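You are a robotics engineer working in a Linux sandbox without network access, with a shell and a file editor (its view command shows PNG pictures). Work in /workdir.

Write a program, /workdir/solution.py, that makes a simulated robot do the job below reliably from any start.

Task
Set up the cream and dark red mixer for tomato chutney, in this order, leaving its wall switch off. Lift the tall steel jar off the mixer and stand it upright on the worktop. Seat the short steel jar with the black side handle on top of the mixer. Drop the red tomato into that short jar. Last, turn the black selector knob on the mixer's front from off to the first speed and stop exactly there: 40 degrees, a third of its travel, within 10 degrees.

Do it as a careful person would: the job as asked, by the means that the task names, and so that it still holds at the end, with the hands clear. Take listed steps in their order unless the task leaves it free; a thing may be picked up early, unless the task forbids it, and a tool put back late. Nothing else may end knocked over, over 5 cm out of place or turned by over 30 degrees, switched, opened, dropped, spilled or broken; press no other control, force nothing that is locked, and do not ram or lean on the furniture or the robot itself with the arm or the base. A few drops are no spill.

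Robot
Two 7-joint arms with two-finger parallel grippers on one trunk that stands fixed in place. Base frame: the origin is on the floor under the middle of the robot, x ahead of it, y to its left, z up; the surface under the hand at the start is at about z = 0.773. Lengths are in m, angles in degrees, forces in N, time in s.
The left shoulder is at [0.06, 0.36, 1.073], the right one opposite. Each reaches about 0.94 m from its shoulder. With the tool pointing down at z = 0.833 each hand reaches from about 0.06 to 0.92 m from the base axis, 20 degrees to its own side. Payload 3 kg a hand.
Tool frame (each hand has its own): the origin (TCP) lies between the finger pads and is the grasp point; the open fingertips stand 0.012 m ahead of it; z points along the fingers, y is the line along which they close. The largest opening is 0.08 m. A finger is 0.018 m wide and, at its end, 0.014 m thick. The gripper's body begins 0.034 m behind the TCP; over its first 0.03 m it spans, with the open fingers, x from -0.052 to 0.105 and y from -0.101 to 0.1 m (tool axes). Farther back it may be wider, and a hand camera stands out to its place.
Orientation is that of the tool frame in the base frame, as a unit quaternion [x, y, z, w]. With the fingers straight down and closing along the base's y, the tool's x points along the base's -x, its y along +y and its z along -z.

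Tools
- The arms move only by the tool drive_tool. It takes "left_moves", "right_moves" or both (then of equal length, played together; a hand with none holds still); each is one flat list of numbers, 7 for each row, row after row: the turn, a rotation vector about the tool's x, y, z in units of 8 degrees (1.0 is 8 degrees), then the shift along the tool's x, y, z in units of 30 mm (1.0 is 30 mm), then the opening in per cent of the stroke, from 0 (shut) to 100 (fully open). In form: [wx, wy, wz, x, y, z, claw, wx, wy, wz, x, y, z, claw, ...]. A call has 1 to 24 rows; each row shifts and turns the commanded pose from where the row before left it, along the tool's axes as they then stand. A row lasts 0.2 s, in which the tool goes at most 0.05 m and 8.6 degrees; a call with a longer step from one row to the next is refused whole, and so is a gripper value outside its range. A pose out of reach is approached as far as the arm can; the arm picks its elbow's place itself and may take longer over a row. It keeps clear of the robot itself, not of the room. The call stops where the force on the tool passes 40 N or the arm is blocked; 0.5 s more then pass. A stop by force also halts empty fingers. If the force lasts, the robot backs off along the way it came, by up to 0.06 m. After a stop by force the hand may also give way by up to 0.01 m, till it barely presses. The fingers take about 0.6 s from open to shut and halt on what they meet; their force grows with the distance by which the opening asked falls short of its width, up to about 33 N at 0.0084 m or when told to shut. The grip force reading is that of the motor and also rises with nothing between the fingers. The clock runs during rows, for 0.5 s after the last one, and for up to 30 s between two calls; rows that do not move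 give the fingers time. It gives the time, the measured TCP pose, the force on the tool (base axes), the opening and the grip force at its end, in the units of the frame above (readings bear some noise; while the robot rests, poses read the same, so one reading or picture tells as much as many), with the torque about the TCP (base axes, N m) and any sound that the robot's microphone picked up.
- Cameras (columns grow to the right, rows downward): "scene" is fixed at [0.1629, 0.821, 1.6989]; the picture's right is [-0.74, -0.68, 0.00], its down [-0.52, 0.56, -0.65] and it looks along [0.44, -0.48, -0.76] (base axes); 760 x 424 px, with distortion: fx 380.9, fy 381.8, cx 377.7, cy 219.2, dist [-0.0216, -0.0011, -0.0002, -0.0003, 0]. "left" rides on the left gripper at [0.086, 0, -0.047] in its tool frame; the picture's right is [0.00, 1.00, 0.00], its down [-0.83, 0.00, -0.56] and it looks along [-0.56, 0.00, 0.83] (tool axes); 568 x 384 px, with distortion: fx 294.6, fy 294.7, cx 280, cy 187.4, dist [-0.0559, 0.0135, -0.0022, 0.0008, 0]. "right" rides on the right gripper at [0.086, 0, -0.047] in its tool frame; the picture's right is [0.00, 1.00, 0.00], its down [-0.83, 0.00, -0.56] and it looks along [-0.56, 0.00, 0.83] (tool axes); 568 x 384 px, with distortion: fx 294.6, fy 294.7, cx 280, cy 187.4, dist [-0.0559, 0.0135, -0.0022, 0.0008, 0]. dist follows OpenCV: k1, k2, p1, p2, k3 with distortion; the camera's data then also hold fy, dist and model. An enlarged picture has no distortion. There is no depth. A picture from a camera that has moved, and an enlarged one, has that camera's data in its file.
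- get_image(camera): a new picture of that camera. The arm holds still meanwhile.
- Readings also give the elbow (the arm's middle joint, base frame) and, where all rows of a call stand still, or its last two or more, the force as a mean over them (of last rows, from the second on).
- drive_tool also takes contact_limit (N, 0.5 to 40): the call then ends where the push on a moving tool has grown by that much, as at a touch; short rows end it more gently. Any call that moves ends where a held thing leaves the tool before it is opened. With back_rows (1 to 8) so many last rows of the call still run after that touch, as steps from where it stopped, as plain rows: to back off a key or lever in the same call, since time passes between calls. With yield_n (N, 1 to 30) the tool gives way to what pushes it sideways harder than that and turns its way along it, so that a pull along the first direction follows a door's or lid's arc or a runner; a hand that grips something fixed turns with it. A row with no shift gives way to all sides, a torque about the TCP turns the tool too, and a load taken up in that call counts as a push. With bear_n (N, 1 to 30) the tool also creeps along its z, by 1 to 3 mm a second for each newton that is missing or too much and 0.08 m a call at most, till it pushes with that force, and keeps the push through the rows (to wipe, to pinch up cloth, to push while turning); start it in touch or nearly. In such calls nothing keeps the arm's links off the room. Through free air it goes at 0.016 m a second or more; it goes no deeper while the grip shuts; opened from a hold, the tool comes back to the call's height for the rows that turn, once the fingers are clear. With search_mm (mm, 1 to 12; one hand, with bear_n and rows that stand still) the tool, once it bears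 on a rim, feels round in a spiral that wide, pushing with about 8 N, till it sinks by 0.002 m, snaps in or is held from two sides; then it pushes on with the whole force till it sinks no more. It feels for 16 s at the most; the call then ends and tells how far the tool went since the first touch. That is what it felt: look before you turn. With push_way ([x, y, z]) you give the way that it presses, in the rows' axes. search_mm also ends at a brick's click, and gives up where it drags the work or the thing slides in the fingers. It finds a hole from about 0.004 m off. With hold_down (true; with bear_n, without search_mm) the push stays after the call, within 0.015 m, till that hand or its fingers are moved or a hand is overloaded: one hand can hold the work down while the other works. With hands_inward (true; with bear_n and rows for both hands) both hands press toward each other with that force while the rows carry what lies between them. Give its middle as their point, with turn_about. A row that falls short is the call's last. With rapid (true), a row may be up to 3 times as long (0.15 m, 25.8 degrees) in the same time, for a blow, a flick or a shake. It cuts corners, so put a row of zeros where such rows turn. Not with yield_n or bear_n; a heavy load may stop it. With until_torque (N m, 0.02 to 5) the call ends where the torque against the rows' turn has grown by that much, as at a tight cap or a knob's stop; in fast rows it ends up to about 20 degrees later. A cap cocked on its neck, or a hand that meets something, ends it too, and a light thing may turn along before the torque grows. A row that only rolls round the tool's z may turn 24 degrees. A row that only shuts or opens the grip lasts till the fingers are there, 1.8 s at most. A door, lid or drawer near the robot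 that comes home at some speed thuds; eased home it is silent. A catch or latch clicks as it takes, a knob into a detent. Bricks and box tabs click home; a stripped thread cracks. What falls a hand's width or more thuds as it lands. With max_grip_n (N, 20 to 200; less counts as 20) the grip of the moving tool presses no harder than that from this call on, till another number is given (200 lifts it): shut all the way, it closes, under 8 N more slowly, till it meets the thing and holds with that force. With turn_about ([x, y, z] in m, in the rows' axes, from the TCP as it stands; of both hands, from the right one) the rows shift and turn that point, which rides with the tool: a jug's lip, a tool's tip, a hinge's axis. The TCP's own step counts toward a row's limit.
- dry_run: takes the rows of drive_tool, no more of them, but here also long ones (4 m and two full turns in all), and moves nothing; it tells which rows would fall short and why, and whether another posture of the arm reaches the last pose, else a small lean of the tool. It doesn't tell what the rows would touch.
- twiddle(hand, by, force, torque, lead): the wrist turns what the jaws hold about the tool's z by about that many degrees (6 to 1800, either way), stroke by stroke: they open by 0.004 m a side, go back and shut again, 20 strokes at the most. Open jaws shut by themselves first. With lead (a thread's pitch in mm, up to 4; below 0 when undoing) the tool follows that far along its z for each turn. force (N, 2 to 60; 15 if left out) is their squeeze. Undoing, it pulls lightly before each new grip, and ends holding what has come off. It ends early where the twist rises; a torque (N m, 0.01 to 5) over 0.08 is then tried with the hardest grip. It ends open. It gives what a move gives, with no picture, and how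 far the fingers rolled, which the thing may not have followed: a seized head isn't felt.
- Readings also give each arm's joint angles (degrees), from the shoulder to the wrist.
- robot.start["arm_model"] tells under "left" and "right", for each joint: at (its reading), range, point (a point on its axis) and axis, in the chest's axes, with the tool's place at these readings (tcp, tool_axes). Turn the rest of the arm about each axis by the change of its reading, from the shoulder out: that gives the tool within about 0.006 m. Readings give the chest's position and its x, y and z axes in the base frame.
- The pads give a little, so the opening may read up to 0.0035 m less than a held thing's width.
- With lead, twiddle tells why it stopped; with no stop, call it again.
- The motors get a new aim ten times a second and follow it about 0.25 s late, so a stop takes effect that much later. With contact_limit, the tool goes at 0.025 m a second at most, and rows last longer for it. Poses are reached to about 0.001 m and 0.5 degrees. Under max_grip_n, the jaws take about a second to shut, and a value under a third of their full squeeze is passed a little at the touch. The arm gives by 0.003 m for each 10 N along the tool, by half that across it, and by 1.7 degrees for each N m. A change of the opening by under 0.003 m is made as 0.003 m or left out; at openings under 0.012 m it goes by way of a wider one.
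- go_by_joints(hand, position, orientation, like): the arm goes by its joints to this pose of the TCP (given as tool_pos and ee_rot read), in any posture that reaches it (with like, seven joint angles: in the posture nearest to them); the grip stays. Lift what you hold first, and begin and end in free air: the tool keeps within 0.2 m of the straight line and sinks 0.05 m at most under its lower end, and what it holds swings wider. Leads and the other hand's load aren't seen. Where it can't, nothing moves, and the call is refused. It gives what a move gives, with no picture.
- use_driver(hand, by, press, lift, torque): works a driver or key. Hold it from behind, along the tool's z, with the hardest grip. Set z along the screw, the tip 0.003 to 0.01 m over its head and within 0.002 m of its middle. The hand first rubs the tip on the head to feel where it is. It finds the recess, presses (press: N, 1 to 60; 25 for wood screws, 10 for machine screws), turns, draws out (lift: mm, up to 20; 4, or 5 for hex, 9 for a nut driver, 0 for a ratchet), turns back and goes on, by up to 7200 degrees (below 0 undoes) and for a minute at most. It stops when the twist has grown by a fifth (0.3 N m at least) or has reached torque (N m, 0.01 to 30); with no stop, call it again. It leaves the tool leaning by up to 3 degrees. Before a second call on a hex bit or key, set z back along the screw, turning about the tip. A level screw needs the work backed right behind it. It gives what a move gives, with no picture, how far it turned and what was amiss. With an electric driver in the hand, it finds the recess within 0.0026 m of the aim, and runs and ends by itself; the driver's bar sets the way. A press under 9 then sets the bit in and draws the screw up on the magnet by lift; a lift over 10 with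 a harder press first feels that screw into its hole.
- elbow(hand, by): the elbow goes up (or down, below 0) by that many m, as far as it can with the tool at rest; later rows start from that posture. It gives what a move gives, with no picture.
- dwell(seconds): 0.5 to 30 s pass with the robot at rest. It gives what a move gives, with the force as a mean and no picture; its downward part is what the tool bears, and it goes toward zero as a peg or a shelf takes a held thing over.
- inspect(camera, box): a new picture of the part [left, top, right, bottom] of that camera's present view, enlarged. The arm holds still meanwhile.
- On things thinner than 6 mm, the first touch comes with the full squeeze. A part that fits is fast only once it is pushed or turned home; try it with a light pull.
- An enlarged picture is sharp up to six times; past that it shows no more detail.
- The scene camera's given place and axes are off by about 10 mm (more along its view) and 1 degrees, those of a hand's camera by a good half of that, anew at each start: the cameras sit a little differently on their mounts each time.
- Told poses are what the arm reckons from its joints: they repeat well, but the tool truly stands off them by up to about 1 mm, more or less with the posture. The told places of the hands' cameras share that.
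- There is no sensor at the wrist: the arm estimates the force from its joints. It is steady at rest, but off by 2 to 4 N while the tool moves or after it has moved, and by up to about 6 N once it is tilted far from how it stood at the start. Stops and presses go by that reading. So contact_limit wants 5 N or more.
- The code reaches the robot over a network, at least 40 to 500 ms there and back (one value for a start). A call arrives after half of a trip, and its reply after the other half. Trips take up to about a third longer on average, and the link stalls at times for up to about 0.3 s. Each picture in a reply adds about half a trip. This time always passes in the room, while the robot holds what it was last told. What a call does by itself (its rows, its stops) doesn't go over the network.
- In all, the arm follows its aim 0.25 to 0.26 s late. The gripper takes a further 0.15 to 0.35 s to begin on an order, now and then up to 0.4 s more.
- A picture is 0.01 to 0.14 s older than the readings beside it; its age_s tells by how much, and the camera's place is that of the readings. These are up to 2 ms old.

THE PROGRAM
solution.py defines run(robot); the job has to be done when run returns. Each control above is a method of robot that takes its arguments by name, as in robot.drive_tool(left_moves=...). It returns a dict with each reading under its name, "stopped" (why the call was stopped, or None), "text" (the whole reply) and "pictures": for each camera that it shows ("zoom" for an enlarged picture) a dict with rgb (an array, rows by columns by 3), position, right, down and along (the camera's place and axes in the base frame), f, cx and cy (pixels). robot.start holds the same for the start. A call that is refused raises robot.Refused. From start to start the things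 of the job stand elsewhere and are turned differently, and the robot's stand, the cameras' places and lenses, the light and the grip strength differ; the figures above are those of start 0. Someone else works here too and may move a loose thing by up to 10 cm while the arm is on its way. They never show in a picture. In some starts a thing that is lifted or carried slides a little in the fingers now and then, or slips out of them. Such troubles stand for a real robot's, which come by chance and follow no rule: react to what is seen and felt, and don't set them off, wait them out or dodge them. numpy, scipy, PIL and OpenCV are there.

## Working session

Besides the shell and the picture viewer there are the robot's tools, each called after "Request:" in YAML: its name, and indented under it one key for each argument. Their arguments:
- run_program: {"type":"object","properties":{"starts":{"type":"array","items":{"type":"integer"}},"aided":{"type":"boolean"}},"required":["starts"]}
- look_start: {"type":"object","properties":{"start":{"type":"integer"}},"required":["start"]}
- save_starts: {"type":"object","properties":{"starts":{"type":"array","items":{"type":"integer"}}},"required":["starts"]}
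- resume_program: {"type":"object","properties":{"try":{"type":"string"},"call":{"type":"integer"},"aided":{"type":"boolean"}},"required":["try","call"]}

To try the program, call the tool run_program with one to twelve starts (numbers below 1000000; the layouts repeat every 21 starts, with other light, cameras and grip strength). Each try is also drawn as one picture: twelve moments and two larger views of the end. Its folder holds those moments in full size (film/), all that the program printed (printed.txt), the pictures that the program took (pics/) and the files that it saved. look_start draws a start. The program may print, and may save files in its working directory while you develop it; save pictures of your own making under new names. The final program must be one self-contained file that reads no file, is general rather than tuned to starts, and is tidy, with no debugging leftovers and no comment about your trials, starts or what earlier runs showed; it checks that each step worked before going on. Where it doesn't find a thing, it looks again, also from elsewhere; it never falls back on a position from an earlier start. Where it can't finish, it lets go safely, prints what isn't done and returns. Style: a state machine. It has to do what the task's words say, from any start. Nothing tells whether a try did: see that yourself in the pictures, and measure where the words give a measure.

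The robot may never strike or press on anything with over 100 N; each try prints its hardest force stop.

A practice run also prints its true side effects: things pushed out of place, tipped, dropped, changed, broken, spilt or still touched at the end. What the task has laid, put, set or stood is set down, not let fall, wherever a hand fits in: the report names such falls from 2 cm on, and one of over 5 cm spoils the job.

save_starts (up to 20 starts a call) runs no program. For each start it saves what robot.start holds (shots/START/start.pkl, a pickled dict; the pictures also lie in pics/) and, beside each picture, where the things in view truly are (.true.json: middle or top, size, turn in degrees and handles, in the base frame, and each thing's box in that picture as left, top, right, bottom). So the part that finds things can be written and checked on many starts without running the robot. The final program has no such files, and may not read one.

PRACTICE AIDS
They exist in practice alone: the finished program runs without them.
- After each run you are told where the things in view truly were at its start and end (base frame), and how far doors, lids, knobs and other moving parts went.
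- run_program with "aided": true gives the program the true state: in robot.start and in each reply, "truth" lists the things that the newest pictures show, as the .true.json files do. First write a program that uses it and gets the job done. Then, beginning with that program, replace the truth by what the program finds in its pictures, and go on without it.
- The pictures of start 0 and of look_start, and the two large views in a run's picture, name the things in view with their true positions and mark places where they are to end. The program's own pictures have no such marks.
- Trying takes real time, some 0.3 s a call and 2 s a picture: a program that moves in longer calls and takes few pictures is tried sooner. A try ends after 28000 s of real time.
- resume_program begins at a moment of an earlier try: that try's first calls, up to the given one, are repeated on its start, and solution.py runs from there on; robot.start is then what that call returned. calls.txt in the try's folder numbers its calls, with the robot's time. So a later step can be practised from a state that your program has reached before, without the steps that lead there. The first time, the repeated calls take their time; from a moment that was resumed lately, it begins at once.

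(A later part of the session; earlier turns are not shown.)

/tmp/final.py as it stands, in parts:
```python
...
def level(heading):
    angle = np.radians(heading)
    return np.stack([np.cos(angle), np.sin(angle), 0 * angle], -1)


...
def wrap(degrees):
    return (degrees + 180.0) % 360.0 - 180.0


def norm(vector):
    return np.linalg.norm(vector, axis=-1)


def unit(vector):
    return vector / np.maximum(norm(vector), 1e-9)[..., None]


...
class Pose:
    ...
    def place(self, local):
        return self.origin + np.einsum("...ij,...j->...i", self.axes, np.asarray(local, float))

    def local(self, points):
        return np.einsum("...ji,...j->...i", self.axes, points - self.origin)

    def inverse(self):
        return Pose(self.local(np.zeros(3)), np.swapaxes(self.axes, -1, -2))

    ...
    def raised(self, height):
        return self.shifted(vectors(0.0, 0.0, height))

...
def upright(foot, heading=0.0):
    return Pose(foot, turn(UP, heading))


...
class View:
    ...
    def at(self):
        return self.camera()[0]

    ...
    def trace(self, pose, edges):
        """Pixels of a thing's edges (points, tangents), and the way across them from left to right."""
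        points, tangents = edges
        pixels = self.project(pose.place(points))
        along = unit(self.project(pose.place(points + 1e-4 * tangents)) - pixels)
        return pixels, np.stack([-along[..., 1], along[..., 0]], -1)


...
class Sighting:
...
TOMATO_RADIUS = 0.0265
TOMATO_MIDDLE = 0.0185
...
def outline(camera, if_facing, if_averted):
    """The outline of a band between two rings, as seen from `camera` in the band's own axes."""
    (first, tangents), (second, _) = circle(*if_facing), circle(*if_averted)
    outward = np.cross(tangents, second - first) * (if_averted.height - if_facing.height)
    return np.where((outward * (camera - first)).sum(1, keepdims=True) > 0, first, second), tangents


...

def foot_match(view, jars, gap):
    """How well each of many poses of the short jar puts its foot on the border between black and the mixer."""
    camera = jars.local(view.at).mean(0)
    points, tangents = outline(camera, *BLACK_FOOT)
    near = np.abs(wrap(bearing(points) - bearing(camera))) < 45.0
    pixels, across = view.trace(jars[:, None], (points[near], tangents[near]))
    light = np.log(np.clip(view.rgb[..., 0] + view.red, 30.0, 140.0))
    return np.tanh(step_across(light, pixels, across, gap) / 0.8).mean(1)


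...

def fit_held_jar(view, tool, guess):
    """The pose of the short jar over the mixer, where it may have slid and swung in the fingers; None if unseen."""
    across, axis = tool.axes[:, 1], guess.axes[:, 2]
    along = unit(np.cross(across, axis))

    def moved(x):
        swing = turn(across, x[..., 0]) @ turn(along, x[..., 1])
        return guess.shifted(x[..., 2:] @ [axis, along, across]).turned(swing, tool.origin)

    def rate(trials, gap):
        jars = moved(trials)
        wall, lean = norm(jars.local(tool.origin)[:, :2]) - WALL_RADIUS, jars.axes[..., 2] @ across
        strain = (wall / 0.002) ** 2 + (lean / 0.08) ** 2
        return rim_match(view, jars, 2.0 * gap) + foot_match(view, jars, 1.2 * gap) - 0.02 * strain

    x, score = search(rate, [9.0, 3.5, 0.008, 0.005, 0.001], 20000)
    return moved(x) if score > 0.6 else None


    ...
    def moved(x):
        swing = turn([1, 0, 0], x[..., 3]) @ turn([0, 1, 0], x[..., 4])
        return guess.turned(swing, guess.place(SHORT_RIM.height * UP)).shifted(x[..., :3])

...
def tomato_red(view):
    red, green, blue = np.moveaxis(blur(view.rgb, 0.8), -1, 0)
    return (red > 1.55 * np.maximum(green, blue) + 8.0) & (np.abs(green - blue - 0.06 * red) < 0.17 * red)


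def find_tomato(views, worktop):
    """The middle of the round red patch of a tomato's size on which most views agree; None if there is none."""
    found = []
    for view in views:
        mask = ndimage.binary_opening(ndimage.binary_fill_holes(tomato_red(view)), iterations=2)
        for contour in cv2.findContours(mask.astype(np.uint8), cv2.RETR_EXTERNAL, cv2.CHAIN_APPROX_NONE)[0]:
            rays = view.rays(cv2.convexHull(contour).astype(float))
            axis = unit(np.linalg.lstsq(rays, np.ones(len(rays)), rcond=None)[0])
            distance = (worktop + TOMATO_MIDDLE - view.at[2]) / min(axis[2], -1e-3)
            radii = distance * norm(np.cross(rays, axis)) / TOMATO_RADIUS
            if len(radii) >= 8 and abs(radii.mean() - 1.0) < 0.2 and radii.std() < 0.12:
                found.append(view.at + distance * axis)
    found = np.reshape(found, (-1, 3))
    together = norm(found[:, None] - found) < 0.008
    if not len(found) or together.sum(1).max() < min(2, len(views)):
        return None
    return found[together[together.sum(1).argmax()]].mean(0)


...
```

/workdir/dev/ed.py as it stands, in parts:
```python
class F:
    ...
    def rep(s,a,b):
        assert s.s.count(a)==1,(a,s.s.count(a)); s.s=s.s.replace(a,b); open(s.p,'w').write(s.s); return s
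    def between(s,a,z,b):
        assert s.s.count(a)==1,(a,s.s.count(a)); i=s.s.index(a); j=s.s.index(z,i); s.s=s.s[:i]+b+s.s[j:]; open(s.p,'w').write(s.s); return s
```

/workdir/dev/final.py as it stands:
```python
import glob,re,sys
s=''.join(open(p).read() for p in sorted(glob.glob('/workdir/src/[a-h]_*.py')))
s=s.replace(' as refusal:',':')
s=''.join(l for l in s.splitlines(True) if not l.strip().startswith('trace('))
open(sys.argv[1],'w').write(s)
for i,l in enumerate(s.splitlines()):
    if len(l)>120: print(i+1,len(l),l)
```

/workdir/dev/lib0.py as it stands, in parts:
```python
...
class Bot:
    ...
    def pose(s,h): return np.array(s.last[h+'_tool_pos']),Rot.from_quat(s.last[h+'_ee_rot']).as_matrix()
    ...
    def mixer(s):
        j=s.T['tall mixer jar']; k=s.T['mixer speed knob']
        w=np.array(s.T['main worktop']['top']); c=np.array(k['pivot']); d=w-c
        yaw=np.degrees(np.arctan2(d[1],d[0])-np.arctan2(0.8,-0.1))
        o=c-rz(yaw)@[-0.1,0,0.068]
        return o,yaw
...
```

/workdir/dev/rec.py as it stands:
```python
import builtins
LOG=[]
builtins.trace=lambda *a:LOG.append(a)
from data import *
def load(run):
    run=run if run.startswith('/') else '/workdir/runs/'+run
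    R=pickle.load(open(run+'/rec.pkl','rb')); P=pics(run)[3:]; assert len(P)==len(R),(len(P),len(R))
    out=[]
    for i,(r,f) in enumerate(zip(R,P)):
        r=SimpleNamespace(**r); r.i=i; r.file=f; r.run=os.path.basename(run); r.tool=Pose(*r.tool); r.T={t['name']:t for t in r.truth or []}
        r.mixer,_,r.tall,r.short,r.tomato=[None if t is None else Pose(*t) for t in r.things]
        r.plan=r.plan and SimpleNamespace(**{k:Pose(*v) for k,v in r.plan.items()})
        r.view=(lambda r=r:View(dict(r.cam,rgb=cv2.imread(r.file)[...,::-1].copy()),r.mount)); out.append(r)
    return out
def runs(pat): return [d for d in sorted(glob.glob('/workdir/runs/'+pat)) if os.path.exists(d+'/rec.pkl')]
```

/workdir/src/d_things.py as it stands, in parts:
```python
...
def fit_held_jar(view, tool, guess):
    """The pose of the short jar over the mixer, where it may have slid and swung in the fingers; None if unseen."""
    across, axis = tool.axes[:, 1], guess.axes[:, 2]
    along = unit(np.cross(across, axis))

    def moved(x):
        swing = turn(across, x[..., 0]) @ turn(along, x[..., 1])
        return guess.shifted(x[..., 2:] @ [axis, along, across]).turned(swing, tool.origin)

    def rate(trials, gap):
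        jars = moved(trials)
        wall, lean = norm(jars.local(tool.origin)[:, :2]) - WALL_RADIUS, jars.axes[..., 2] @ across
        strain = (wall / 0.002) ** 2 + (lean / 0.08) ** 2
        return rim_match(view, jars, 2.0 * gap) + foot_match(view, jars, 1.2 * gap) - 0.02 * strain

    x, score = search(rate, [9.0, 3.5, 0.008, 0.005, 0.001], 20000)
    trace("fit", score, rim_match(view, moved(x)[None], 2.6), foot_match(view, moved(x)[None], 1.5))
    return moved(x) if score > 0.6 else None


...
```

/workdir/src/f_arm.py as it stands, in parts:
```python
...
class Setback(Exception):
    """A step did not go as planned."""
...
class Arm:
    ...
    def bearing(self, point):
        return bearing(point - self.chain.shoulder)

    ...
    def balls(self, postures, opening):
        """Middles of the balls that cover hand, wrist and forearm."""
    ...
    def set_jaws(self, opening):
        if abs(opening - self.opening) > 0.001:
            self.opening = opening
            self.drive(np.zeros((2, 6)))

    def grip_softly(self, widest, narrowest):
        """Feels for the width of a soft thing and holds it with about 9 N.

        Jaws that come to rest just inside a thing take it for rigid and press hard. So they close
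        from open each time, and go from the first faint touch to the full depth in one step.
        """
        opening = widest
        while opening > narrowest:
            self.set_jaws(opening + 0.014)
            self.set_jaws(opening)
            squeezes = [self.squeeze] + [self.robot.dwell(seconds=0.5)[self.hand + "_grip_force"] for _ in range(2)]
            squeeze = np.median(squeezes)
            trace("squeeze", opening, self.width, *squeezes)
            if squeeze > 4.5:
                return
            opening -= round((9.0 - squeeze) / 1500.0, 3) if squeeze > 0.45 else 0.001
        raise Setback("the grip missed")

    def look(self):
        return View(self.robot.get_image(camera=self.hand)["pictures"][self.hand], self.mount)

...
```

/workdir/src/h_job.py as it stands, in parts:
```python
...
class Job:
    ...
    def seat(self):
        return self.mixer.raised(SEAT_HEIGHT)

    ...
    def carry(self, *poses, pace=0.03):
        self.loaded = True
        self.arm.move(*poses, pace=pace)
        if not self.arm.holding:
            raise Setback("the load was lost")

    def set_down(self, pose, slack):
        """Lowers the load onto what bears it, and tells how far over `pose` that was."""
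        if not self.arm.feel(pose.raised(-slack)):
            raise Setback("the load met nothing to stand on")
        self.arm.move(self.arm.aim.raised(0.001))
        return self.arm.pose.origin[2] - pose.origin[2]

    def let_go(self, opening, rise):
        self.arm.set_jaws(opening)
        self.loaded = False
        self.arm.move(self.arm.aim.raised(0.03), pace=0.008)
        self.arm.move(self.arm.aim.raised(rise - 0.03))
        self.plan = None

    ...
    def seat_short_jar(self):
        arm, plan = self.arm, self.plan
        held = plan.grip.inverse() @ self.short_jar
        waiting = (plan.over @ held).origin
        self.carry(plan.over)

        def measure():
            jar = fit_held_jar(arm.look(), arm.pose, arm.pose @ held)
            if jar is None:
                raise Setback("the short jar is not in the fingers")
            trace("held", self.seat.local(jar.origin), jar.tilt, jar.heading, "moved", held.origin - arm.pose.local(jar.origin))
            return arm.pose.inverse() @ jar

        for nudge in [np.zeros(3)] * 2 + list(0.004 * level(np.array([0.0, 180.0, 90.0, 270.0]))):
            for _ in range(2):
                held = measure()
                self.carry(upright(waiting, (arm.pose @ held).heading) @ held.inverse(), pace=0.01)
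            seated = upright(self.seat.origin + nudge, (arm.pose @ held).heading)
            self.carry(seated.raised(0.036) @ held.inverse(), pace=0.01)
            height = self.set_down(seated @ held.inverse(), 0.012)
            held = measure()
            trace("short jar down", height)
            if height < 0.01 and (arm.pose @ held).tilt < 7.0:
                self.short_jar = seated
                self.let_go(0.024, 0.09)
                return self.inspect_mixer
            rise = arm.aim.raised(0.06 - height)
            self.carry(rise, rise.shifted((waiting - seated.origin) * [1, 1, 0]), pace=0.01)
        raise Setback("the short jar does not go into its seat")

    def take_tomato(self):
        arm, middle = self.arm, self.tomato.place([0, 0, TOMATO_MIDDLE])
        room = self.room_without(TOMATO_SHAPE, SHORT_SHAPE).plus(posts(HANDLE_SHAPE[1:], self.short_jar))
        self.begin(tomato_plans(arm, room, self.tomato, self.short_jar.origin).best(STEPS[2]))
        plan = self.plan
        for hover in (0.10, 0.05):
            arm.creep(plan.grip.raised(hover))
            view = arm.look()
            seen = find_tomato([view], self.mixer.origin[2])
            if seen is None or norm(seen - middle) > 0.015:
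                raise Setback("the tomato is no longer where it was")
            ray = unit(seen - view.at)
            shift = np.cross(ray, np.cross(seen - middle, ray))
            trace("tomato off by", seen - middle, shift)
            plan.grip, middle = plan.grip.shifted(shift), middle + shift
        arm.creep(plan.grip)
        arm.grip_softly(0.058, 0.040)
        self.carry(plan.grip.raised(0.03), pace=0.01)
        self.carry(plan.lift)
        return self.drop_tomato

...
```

View /tmp/m.png

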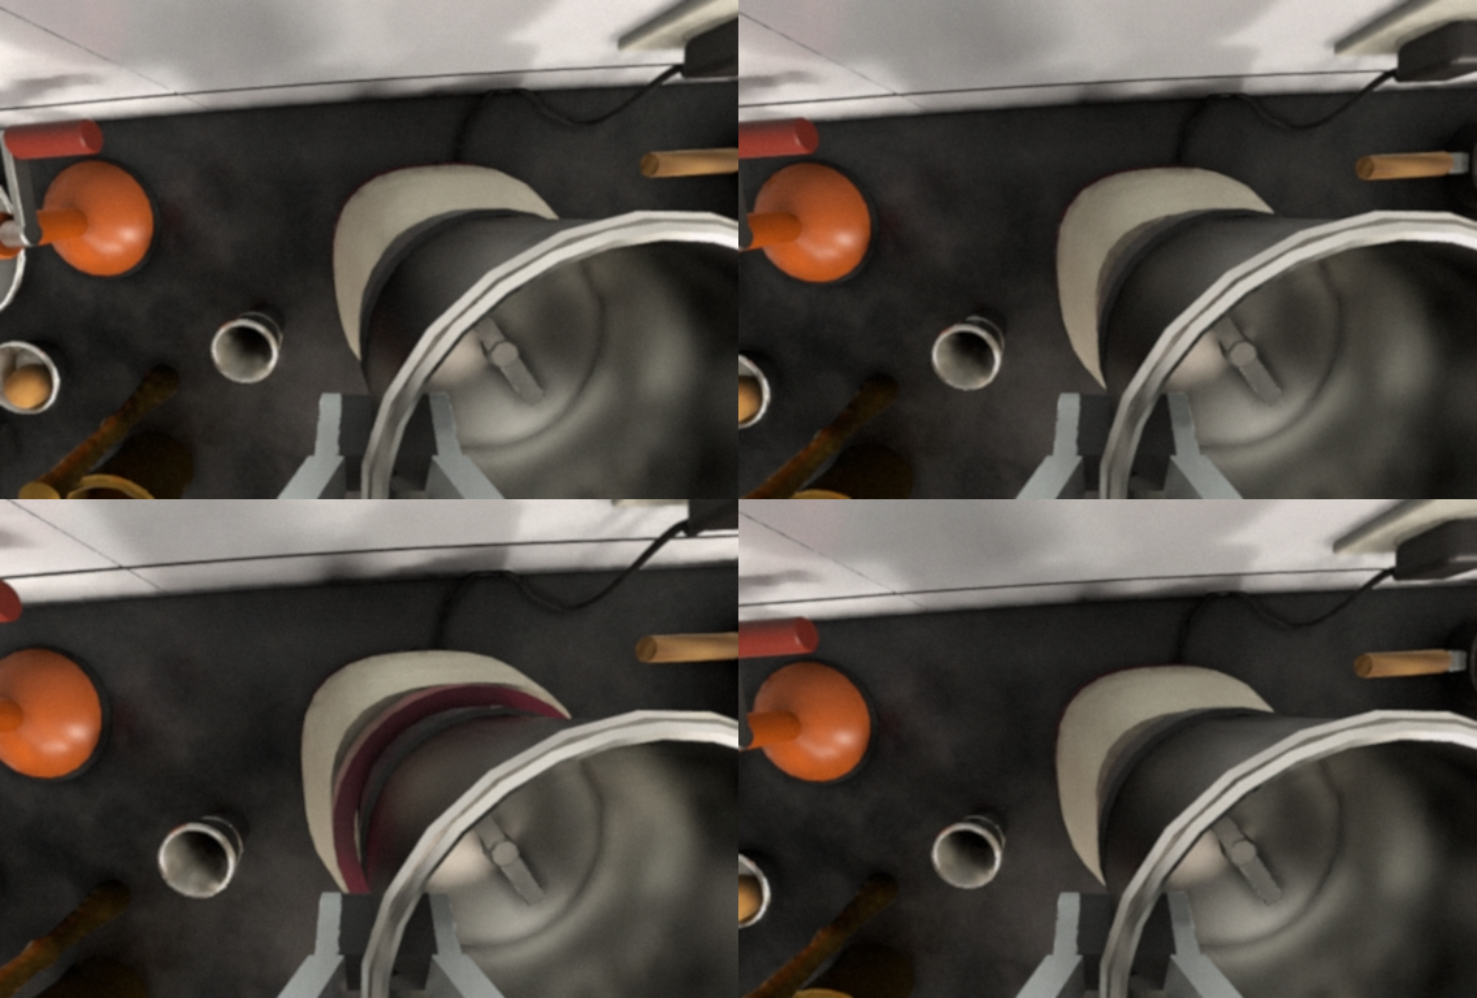

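```bash
cd /workdir/dev && cat > /tmp/e.py <<'EOF'
from ed import F
f=F('d_things.py')
f.rep('''def foot_match(view, jars, gap):''','''def foot_match(view, light, jars, gap):''')
f.rep('''    light = np.log(np.clip(view.rgb[..., 0] + view.red, 30.0, 140.0))
''','')
f.rep('''def fit_held_jar(view, tool, guess):
    """The pose of the short jar over the mixer, where it may have slid and swung in the fingers; None if unseen."""
''','''def fit_held_jar(views, tool, guess):
    """The pose of the short jar over the mixer, where it may have slid and swung in the fingers; None if unseen.

    `tool` goes with the last view. The others only fill in the shadows behind the jar's foot.
    """
    view = views[-1]
    light = np.log(np.clip(np.max([each.rgb[..., 0] + each.red for each in views], 0), 30.0, 140.0))
''')
f.rep("foot_match(view, jars, 1.2 * gap)","foot_match(view, light, jars, 1.2 * gap)")
f.rep("foot_match(view, moved(x)[None], 1.5)","foot_match(view, light, moved(x)[None], 1.5)")
f.between('''def find_tomato(views, worktop):''','''    together =''','''def red_balls(view, worktop):
    """For each round red patch of a tomato's size: its middle, and points on its outline."""
    mask = ndimage.binary_opening(ndimage.binary_fill_holes(tomato_red(view)), iterations=2)
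    for contour in cv2.findContours(mask.astype(np.uint8), cv2.RETR_EXTERNAL, cv2.CHAIN_APPROX_NONE)[0]:
        rays = view.rays(cv2.convexHull(contour).astype(float))
        axis = unit(np.linalg.lstsq(rays, np.ones(len(rays)), rcond=None)[0])
        distance = (worktop + TOMATO_MIDDLE - view.at[2]) / min(axis[2], -1e-3)
        radii = distance * norm(np.cross(rays, axis)) / TOMATO_RADIUS
        if len(radii) >= 8 and abs(radii.mean() - 1.0) < 0.2 and radii.std() < 0.12:
            yield view.at + distance * axis, view.at + distance * rays


def find_tomato(views, worktop):
    """The middle of the red ball on which most views agree; None if no two do."""
    found = np.reshape([middle for view in views for middle, _ in red_balls(view, worktop)], (-1, 3))
''')
f.rep("< min(2, len(views)):","< 2:")
f=F('h_job.py')
f.between('''        waiting = (plan.over @ held).origin''','''        raise Setback("the short jar does not go''','''        waiting = self.seat.raised(0.06).origin
        aside = (plan.over @ held).origin - waiting
        self.carry(plan.over)

        def measure(views):
            jar = fit_held_jar(views, arm.pose, arm.pose @ held)
            if jar is None:
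                raise Setback("the short jar is not in the fingers")
            trace("held", self.seat.local(jar.origin), jar.tilt, jar.heading, "moved", held.origin - arm.pose.local(jar.origin))
            return jar

        for nudge in [np.zeros(3)] * 2 + list(0.004 * level(bearing(aside) + np.array([180.0, 0.0, 90.0, 270.0]))):
            views, heading = [], (arm.pose @ held).heading
            for part in (1.4, 1.0):
                self.carry(upright(waiting + part * aside, heading) @ held.inverse(), pace=0.01)
                views.append(arm.look())
                held = arm.pose.inverse() @ measure(views)
            seated = upright(self.seat.origin + nudge, heading)
            self.carry(seated.raised(0.036) @ held.inverse(), pace=0.01)
            height = self.set_down(seated @ held.inverse(), 0.012)
            trace("short jar down", height)
            if height < 0.01 and measure([arm.look()]).tilt < 7.0:
                self.short_jar = seated
                self.let_go(0.024, 0.09)
                return self.inspect_mixer
            self.carry(arm.aim.raised(0.06 - height), pace=0.01)
''')
f.between('''            seen = find_tomato([view], self.mixer.origin[2])''','''            ray = unit(seen''','''            balls = [ball for ball in red_balls(view, self.mixer.origin[2]) if norm(ball[0] - middle) < 0.015]
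            if not balls:
                raise Setback("the tomato is no longer where it was")
            seen, girth = balls[0]
''')
f.rep("arm.grip_softly(0.058, 0.040)","arm.grip_softly(np.ptp(girth @ plan.grip.axes[:, 1]))")
f=F('f_arm.py')
f.between('''    def grip_softly(self''','''    def look(self)''','''    def grip_softly(self, width):
        """Holds a soft thing of about that width with some 10 N.

        Jaws that come to rest just inside a thing take it for rigid and press hard, so they go to
        the full depth in one step.
        """
        self.set_jaws(width + 0.008)
        opening = width - 0.0075
        for _ in range(3):
            self.set_jaws(opening)
            trace("squeeze", opening, self.width, self.squeeze, self.squeeze, self.squeeze)
            if self.squeeze > 6.0:
                return
            opening -= (10.5 - self.squeeze) / 1500.0
        raise Setback("the grip missed")

''')
EOF
PYTHONPATH=. python /tmp/e.py && cd .. && python dev/final.py /tmp/final.py && ./build.sh && cd dev && head -12 data.py && cat > t_held.py <<'EOF'
from rec import *
for run in sum([runs(a) for a in sys.argv[1:]],[]):
    R=[r for r in load(run) if r.state=='seat_short_jar']
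    if len(R)<2: continue
    a,r=R[:2]; held=r.plan.grip.inverse()@r.short; T=r.T.get('small mixer jar'); s=''
    for vs in ([r.view()],[a.view(),r.view()]):
        LOG.clear(); j=fit_held_jar(vs,r.tool,r.tool@held)
        s+=' | %s foot %s tilt %.1f err %s'%(np.hstack(LOG[-1][2:]).round(2),(1000*r.mixer.local(j.origin)).round(1)[:2],j.tilt,((j.place([.0245,0,.0525])-T['centre'])*1000).round(1))
    print(r.run,'true tilt',T['tilt'],s)
EOF
python t_held.py '047*'
```

```text
import sys,glob,json,os,pickle; sys.path.insert(0,'/workdir/dev')
from kin import layout
from mont import mont
for _f in sorted(glob.glob('/workdir/src/[a-z]_*.py')): exec(compile(open(_f).read(),_f,'exec'))
np.set_printoptions(precision=4,suppress=True,linewidth=200)
def pic(f):
    d=json.load(open(f[:-4]+'.json')); d['rgb']=cv2.imread(f)[...,::-1].copy(); return d
def pics(run): return sorted(glob.glob(run+'/pics/*.png'))
def startof(run): return int(run.rstrip('/').split('start')[-1])
SURVEYS=sorted(glob.glob('/workdir/runs/00[78]_*'))
def draw(view,sets,k=2):
    im=cv2.resize(np.clip(view.rgb,0,255).astype(np.uint8)[...,::-1],None,fx=k,fy=k,interpolation=cv2.INTER_CUBIC)
047_start45 true tilt 1  | [0.57 0.35] foot [ 12.6 -21.6] tilt 0.5 err [0.6 0.4 2.7] | [0.56 0.45] foot [ 11.4 -21.6] tilt 0.1 err [-0.2  0.5  2.5]
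047_start46 true tilt 1  | [0.73 0.55] foot [  7.  -24.6] tilt 0.2 err [0.7 1.2 3. ] | [0.73 0.57] foot [  7.1 -24.5] tilt 0.3 err [0.7 1.3 3. ]
047_start47 true tilt 1  | [0.66 0.62] foot [  8.2 -23.4] tilt 0.0 err [2.6 0.7 2.8] | [0.66 0.65] foot [  8.5 -23.4] tilt 0.1 err [2.8 0.6 3.1]
047_start48 true tilt 1  | [0.78 0.62] foot [ 11.5 -23.3] tilt 0.1 err [-0.6  0.7  1.9] | [0.79 0.65] foot [ 11.7 -22.9] tilt 0.2 err [-0.5  0.9  2. ]
047_start49 true tilt 1  | [0.43 0.67] foot [16.3 20.4] tilt 0.1 err [-3.5 -0.1  2.3] | [0.43 0.68] foot [16.4 20.4] tilt 0.2 err [-3.5 -0.1  2.4]
047_start50 true tilt 1  | [0.57 0.62] foot [ 10.8 -22.3] tilt 0.4 err [ 0.3  4.6 -0.2] | [0.57 0.64] foot [ 11.3 -22. ] tilt 0.4 err [ 0.5  4.8 -0.5]
047_start51 true tilt 1  | [0.78 0.61] foot [ 10.5 -22.4] tilt 0.2 err [-1.3  1.5  0.1] | [0.79 0.67] foot [ 10.5 -22.2] tilt 0.3 err [-1.3  1.5  0.4]
047_start53 true tilt 1  | [0.64 0.41] foot [17.6 13.2] tilt 2.0 err [-2.4  0.2  6.5] | [0.63 0.66] foot [20.2 15.5] tilt 0.4 err [-1.2  1.   2.5]
047_start54 true tilt 1  | [0.58 0.83] foot [  9.1 -23.8] tilt 0.2 err [-0.  -1.1 -0.4] | [0.58 0.8 ] foot [  9.  -23.7] tilt 0.2 err [-0.1 -1.1 -0.2]
047_start55 true tilt 1  | [0.75 0.39] foot [20.5 14.5] tilt 0.3 err [ 1.1 -0.8  2. ] | [0.75 0.51] foot [19.7 14.5] tilt 0.4 err [ 0.7 -0.7  2.5]
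047_start57 true tilt 1  | [0.67 0.79] foot [  4.5 -25.3] tilt 0.1 err [0.3 0.3 1.9] | [0.68 0.8 ] foot [  4.7 -25.3] tilt 0.1 err [0.3 0.4 1.9]
047_start59 true tilt 1  | [0.55 0.68] foot [-8.4 22.1] tilt 0.9 err [-0.9 -0.8  0.8] | [0.55 0.67] foot [-8.4 22.1] tilt 0.9 err [-1.  -0.7  0.9]
```

```bash
cd /workdir/dev && cat > t_err.py <<'EOF'
from rec import *
for run in sum([runs(a) for a in sys.argv[1:]],[]):
    A=load(run); R=[r for r in A if r.state=='seat_short_jar']
    if len(R)<2: continue
    a,r=R[:2]; held=r.plan.grip.inverse()@r.short; T=r.T.get('small mixer jar')
    M=[x.T['mixer grinder'] for x in A[:r.i+1] if 'mixer grinder' in x.T][-1]
    em=1000*(r.mixer.origin-[*M['centre'][:2],M['foot_top_z'][0]])
    j=fit_held_jar([a.view(),r.view()],r.tool,r.tool@held); ej=(j.place([.0245,0,.0525])-T['centre'])*1000
    ej2=(j.place([0,0,.0525])+.0245*level(T['yaw'])-T['centre'])*1000
    line=[l for l in open(run+'/log.txt') if l.startswith('mixer')][0].split(']')[1].split('[')[0].split()[1:]
    print(r.run,line,'mixer',em.round(1),'yaw %.1f'%wrap(r.mixer.heading-M['yaw']-90),'jar',ej2.round(1),'dyaw %.0f'%wrap(j.heading-T['yaw']),'rel',(ej2-em).round(1))
EOF
python t_err.py '046*' '047*'
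```

```text
046_start0 ['3', '2'] mixer [-0.3 -0.3  0.5] yaw -0.1 jar [0.1 1.  2.2] dyaw 2 rel [0.4 1.3 1.7]
046_start1 ['3', '2'] mixer [-0.2 -0.5  0.3] yaw -0.2 jar [0.4 1.2 0.5] dyaw -4 rel [0.6 1.7 0.3]
046_start10 ['3', '2'] mixer [ 0.5  1.  -0.4] yaw 0.0 jar [0.9 0.2 1.8] dyaw -4 rel [ 0.4 -0.8  2.2]
046_start18 ['3', '2'] mixer [ 1.1  0.2 -0.2] yaw -0.2 jar [ 0.2 -0.   4.4] dyaw 0 rel [-0.9 -0.2  4.6]
046_start2 ['3', '2'] mixer [0.3 0.3 0.9] yaw -0.7 jar [-1.9 -0.4 -1.5] dyaw 4 rel [-2.2 -0.7 -2.4]
046_start20 ['3', '2'] mixer [0.1 0.3 1.2] yaw -0.2 jar [ 0.3 -1.7  1. ] dyaw -3 rel [ 0.2 -2.1 -0.2]
047_start45 ['3', '2'] mixer [0.2 0.  0.9] yaw 0.6 jar [-0.1  1.   2.4] dyaw 1 rel [-0.2  1.   1.5]
047_start46 ['3', '2'] mixer [-0.3  0.9  0.9] yaw 0.2 jar [0.2 0.8 2.9] dyaw -2 rel [ 0.5 -0.1  2. ]
047_start47 ['3', '2'] mixer [-0.5  0.2 -0.4] yaw 0.7 jar [-0.3  0.4  3. ] dyaw -7 rel [0.2 0.2 3.4]
047_start48 ['3', '2'] mixer [-0.4  1.2  0.2] yaw 0.3 jar [-0.5  0.7  2.1] dyaw -1 rel [-0.1 -0.5  1.9]
047_start49 ['3', '2'] mixer [ 0.8 -2.3  0.2] yaw 0.2 jar [-0.2 -1.5  2.4] dyaw -8 rel [-1.1  0.8  2.2]
047_start50 ['3', '2'] mixer [-0.3 -0.9 -0.3] yaw -0.3 jar [ 0.2  1.6 -0.5] dyaw -8 rel [ 0.5  2.5 -0.2]
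047_start51 ['3', '2'] mixer [-1.2  0.3  0. ] yaw 0.0 jar [0.4 0.9 0.3] dyaw 4 rel [1.6 0.6 0.2]
047_start53 ['3', '2'] mixer [ 1.2 -0.5  0.2] yaw 0.1 jar [-0.2 -0.6  2.5] dyaw -5 rel [-1.4 -0.1  2.3]
047_start54 ['3', '2'] mixer [ 1.2  0.3 -0.3] yaw -0.2 jar [-0.4  0.  -0.1] dyaw 3 rel [-1.6 -0.2  0.2]
047_start55 ['3', '2'] mixer [-0.5 -0.6  0.1] yaw -0.2 jar [ 0.5 -0.6  2.3] dyaw 0 rel [1.  0.  2.2]
047_start57 ['3', '2'] mixer [-0.9 -0.3  0.8] yaw -0.2 jar [0.  0.6 1.9] dyaw -1 rel [0.9 0.9 1.1]
047_start59 ['3', '2'] mixer [0.  1.5 1. ] yaw -0.4 jar [ 0.5 -0.8  0.8] dyaw -3 rel [ 0.4 -2.3 -0.2]
```

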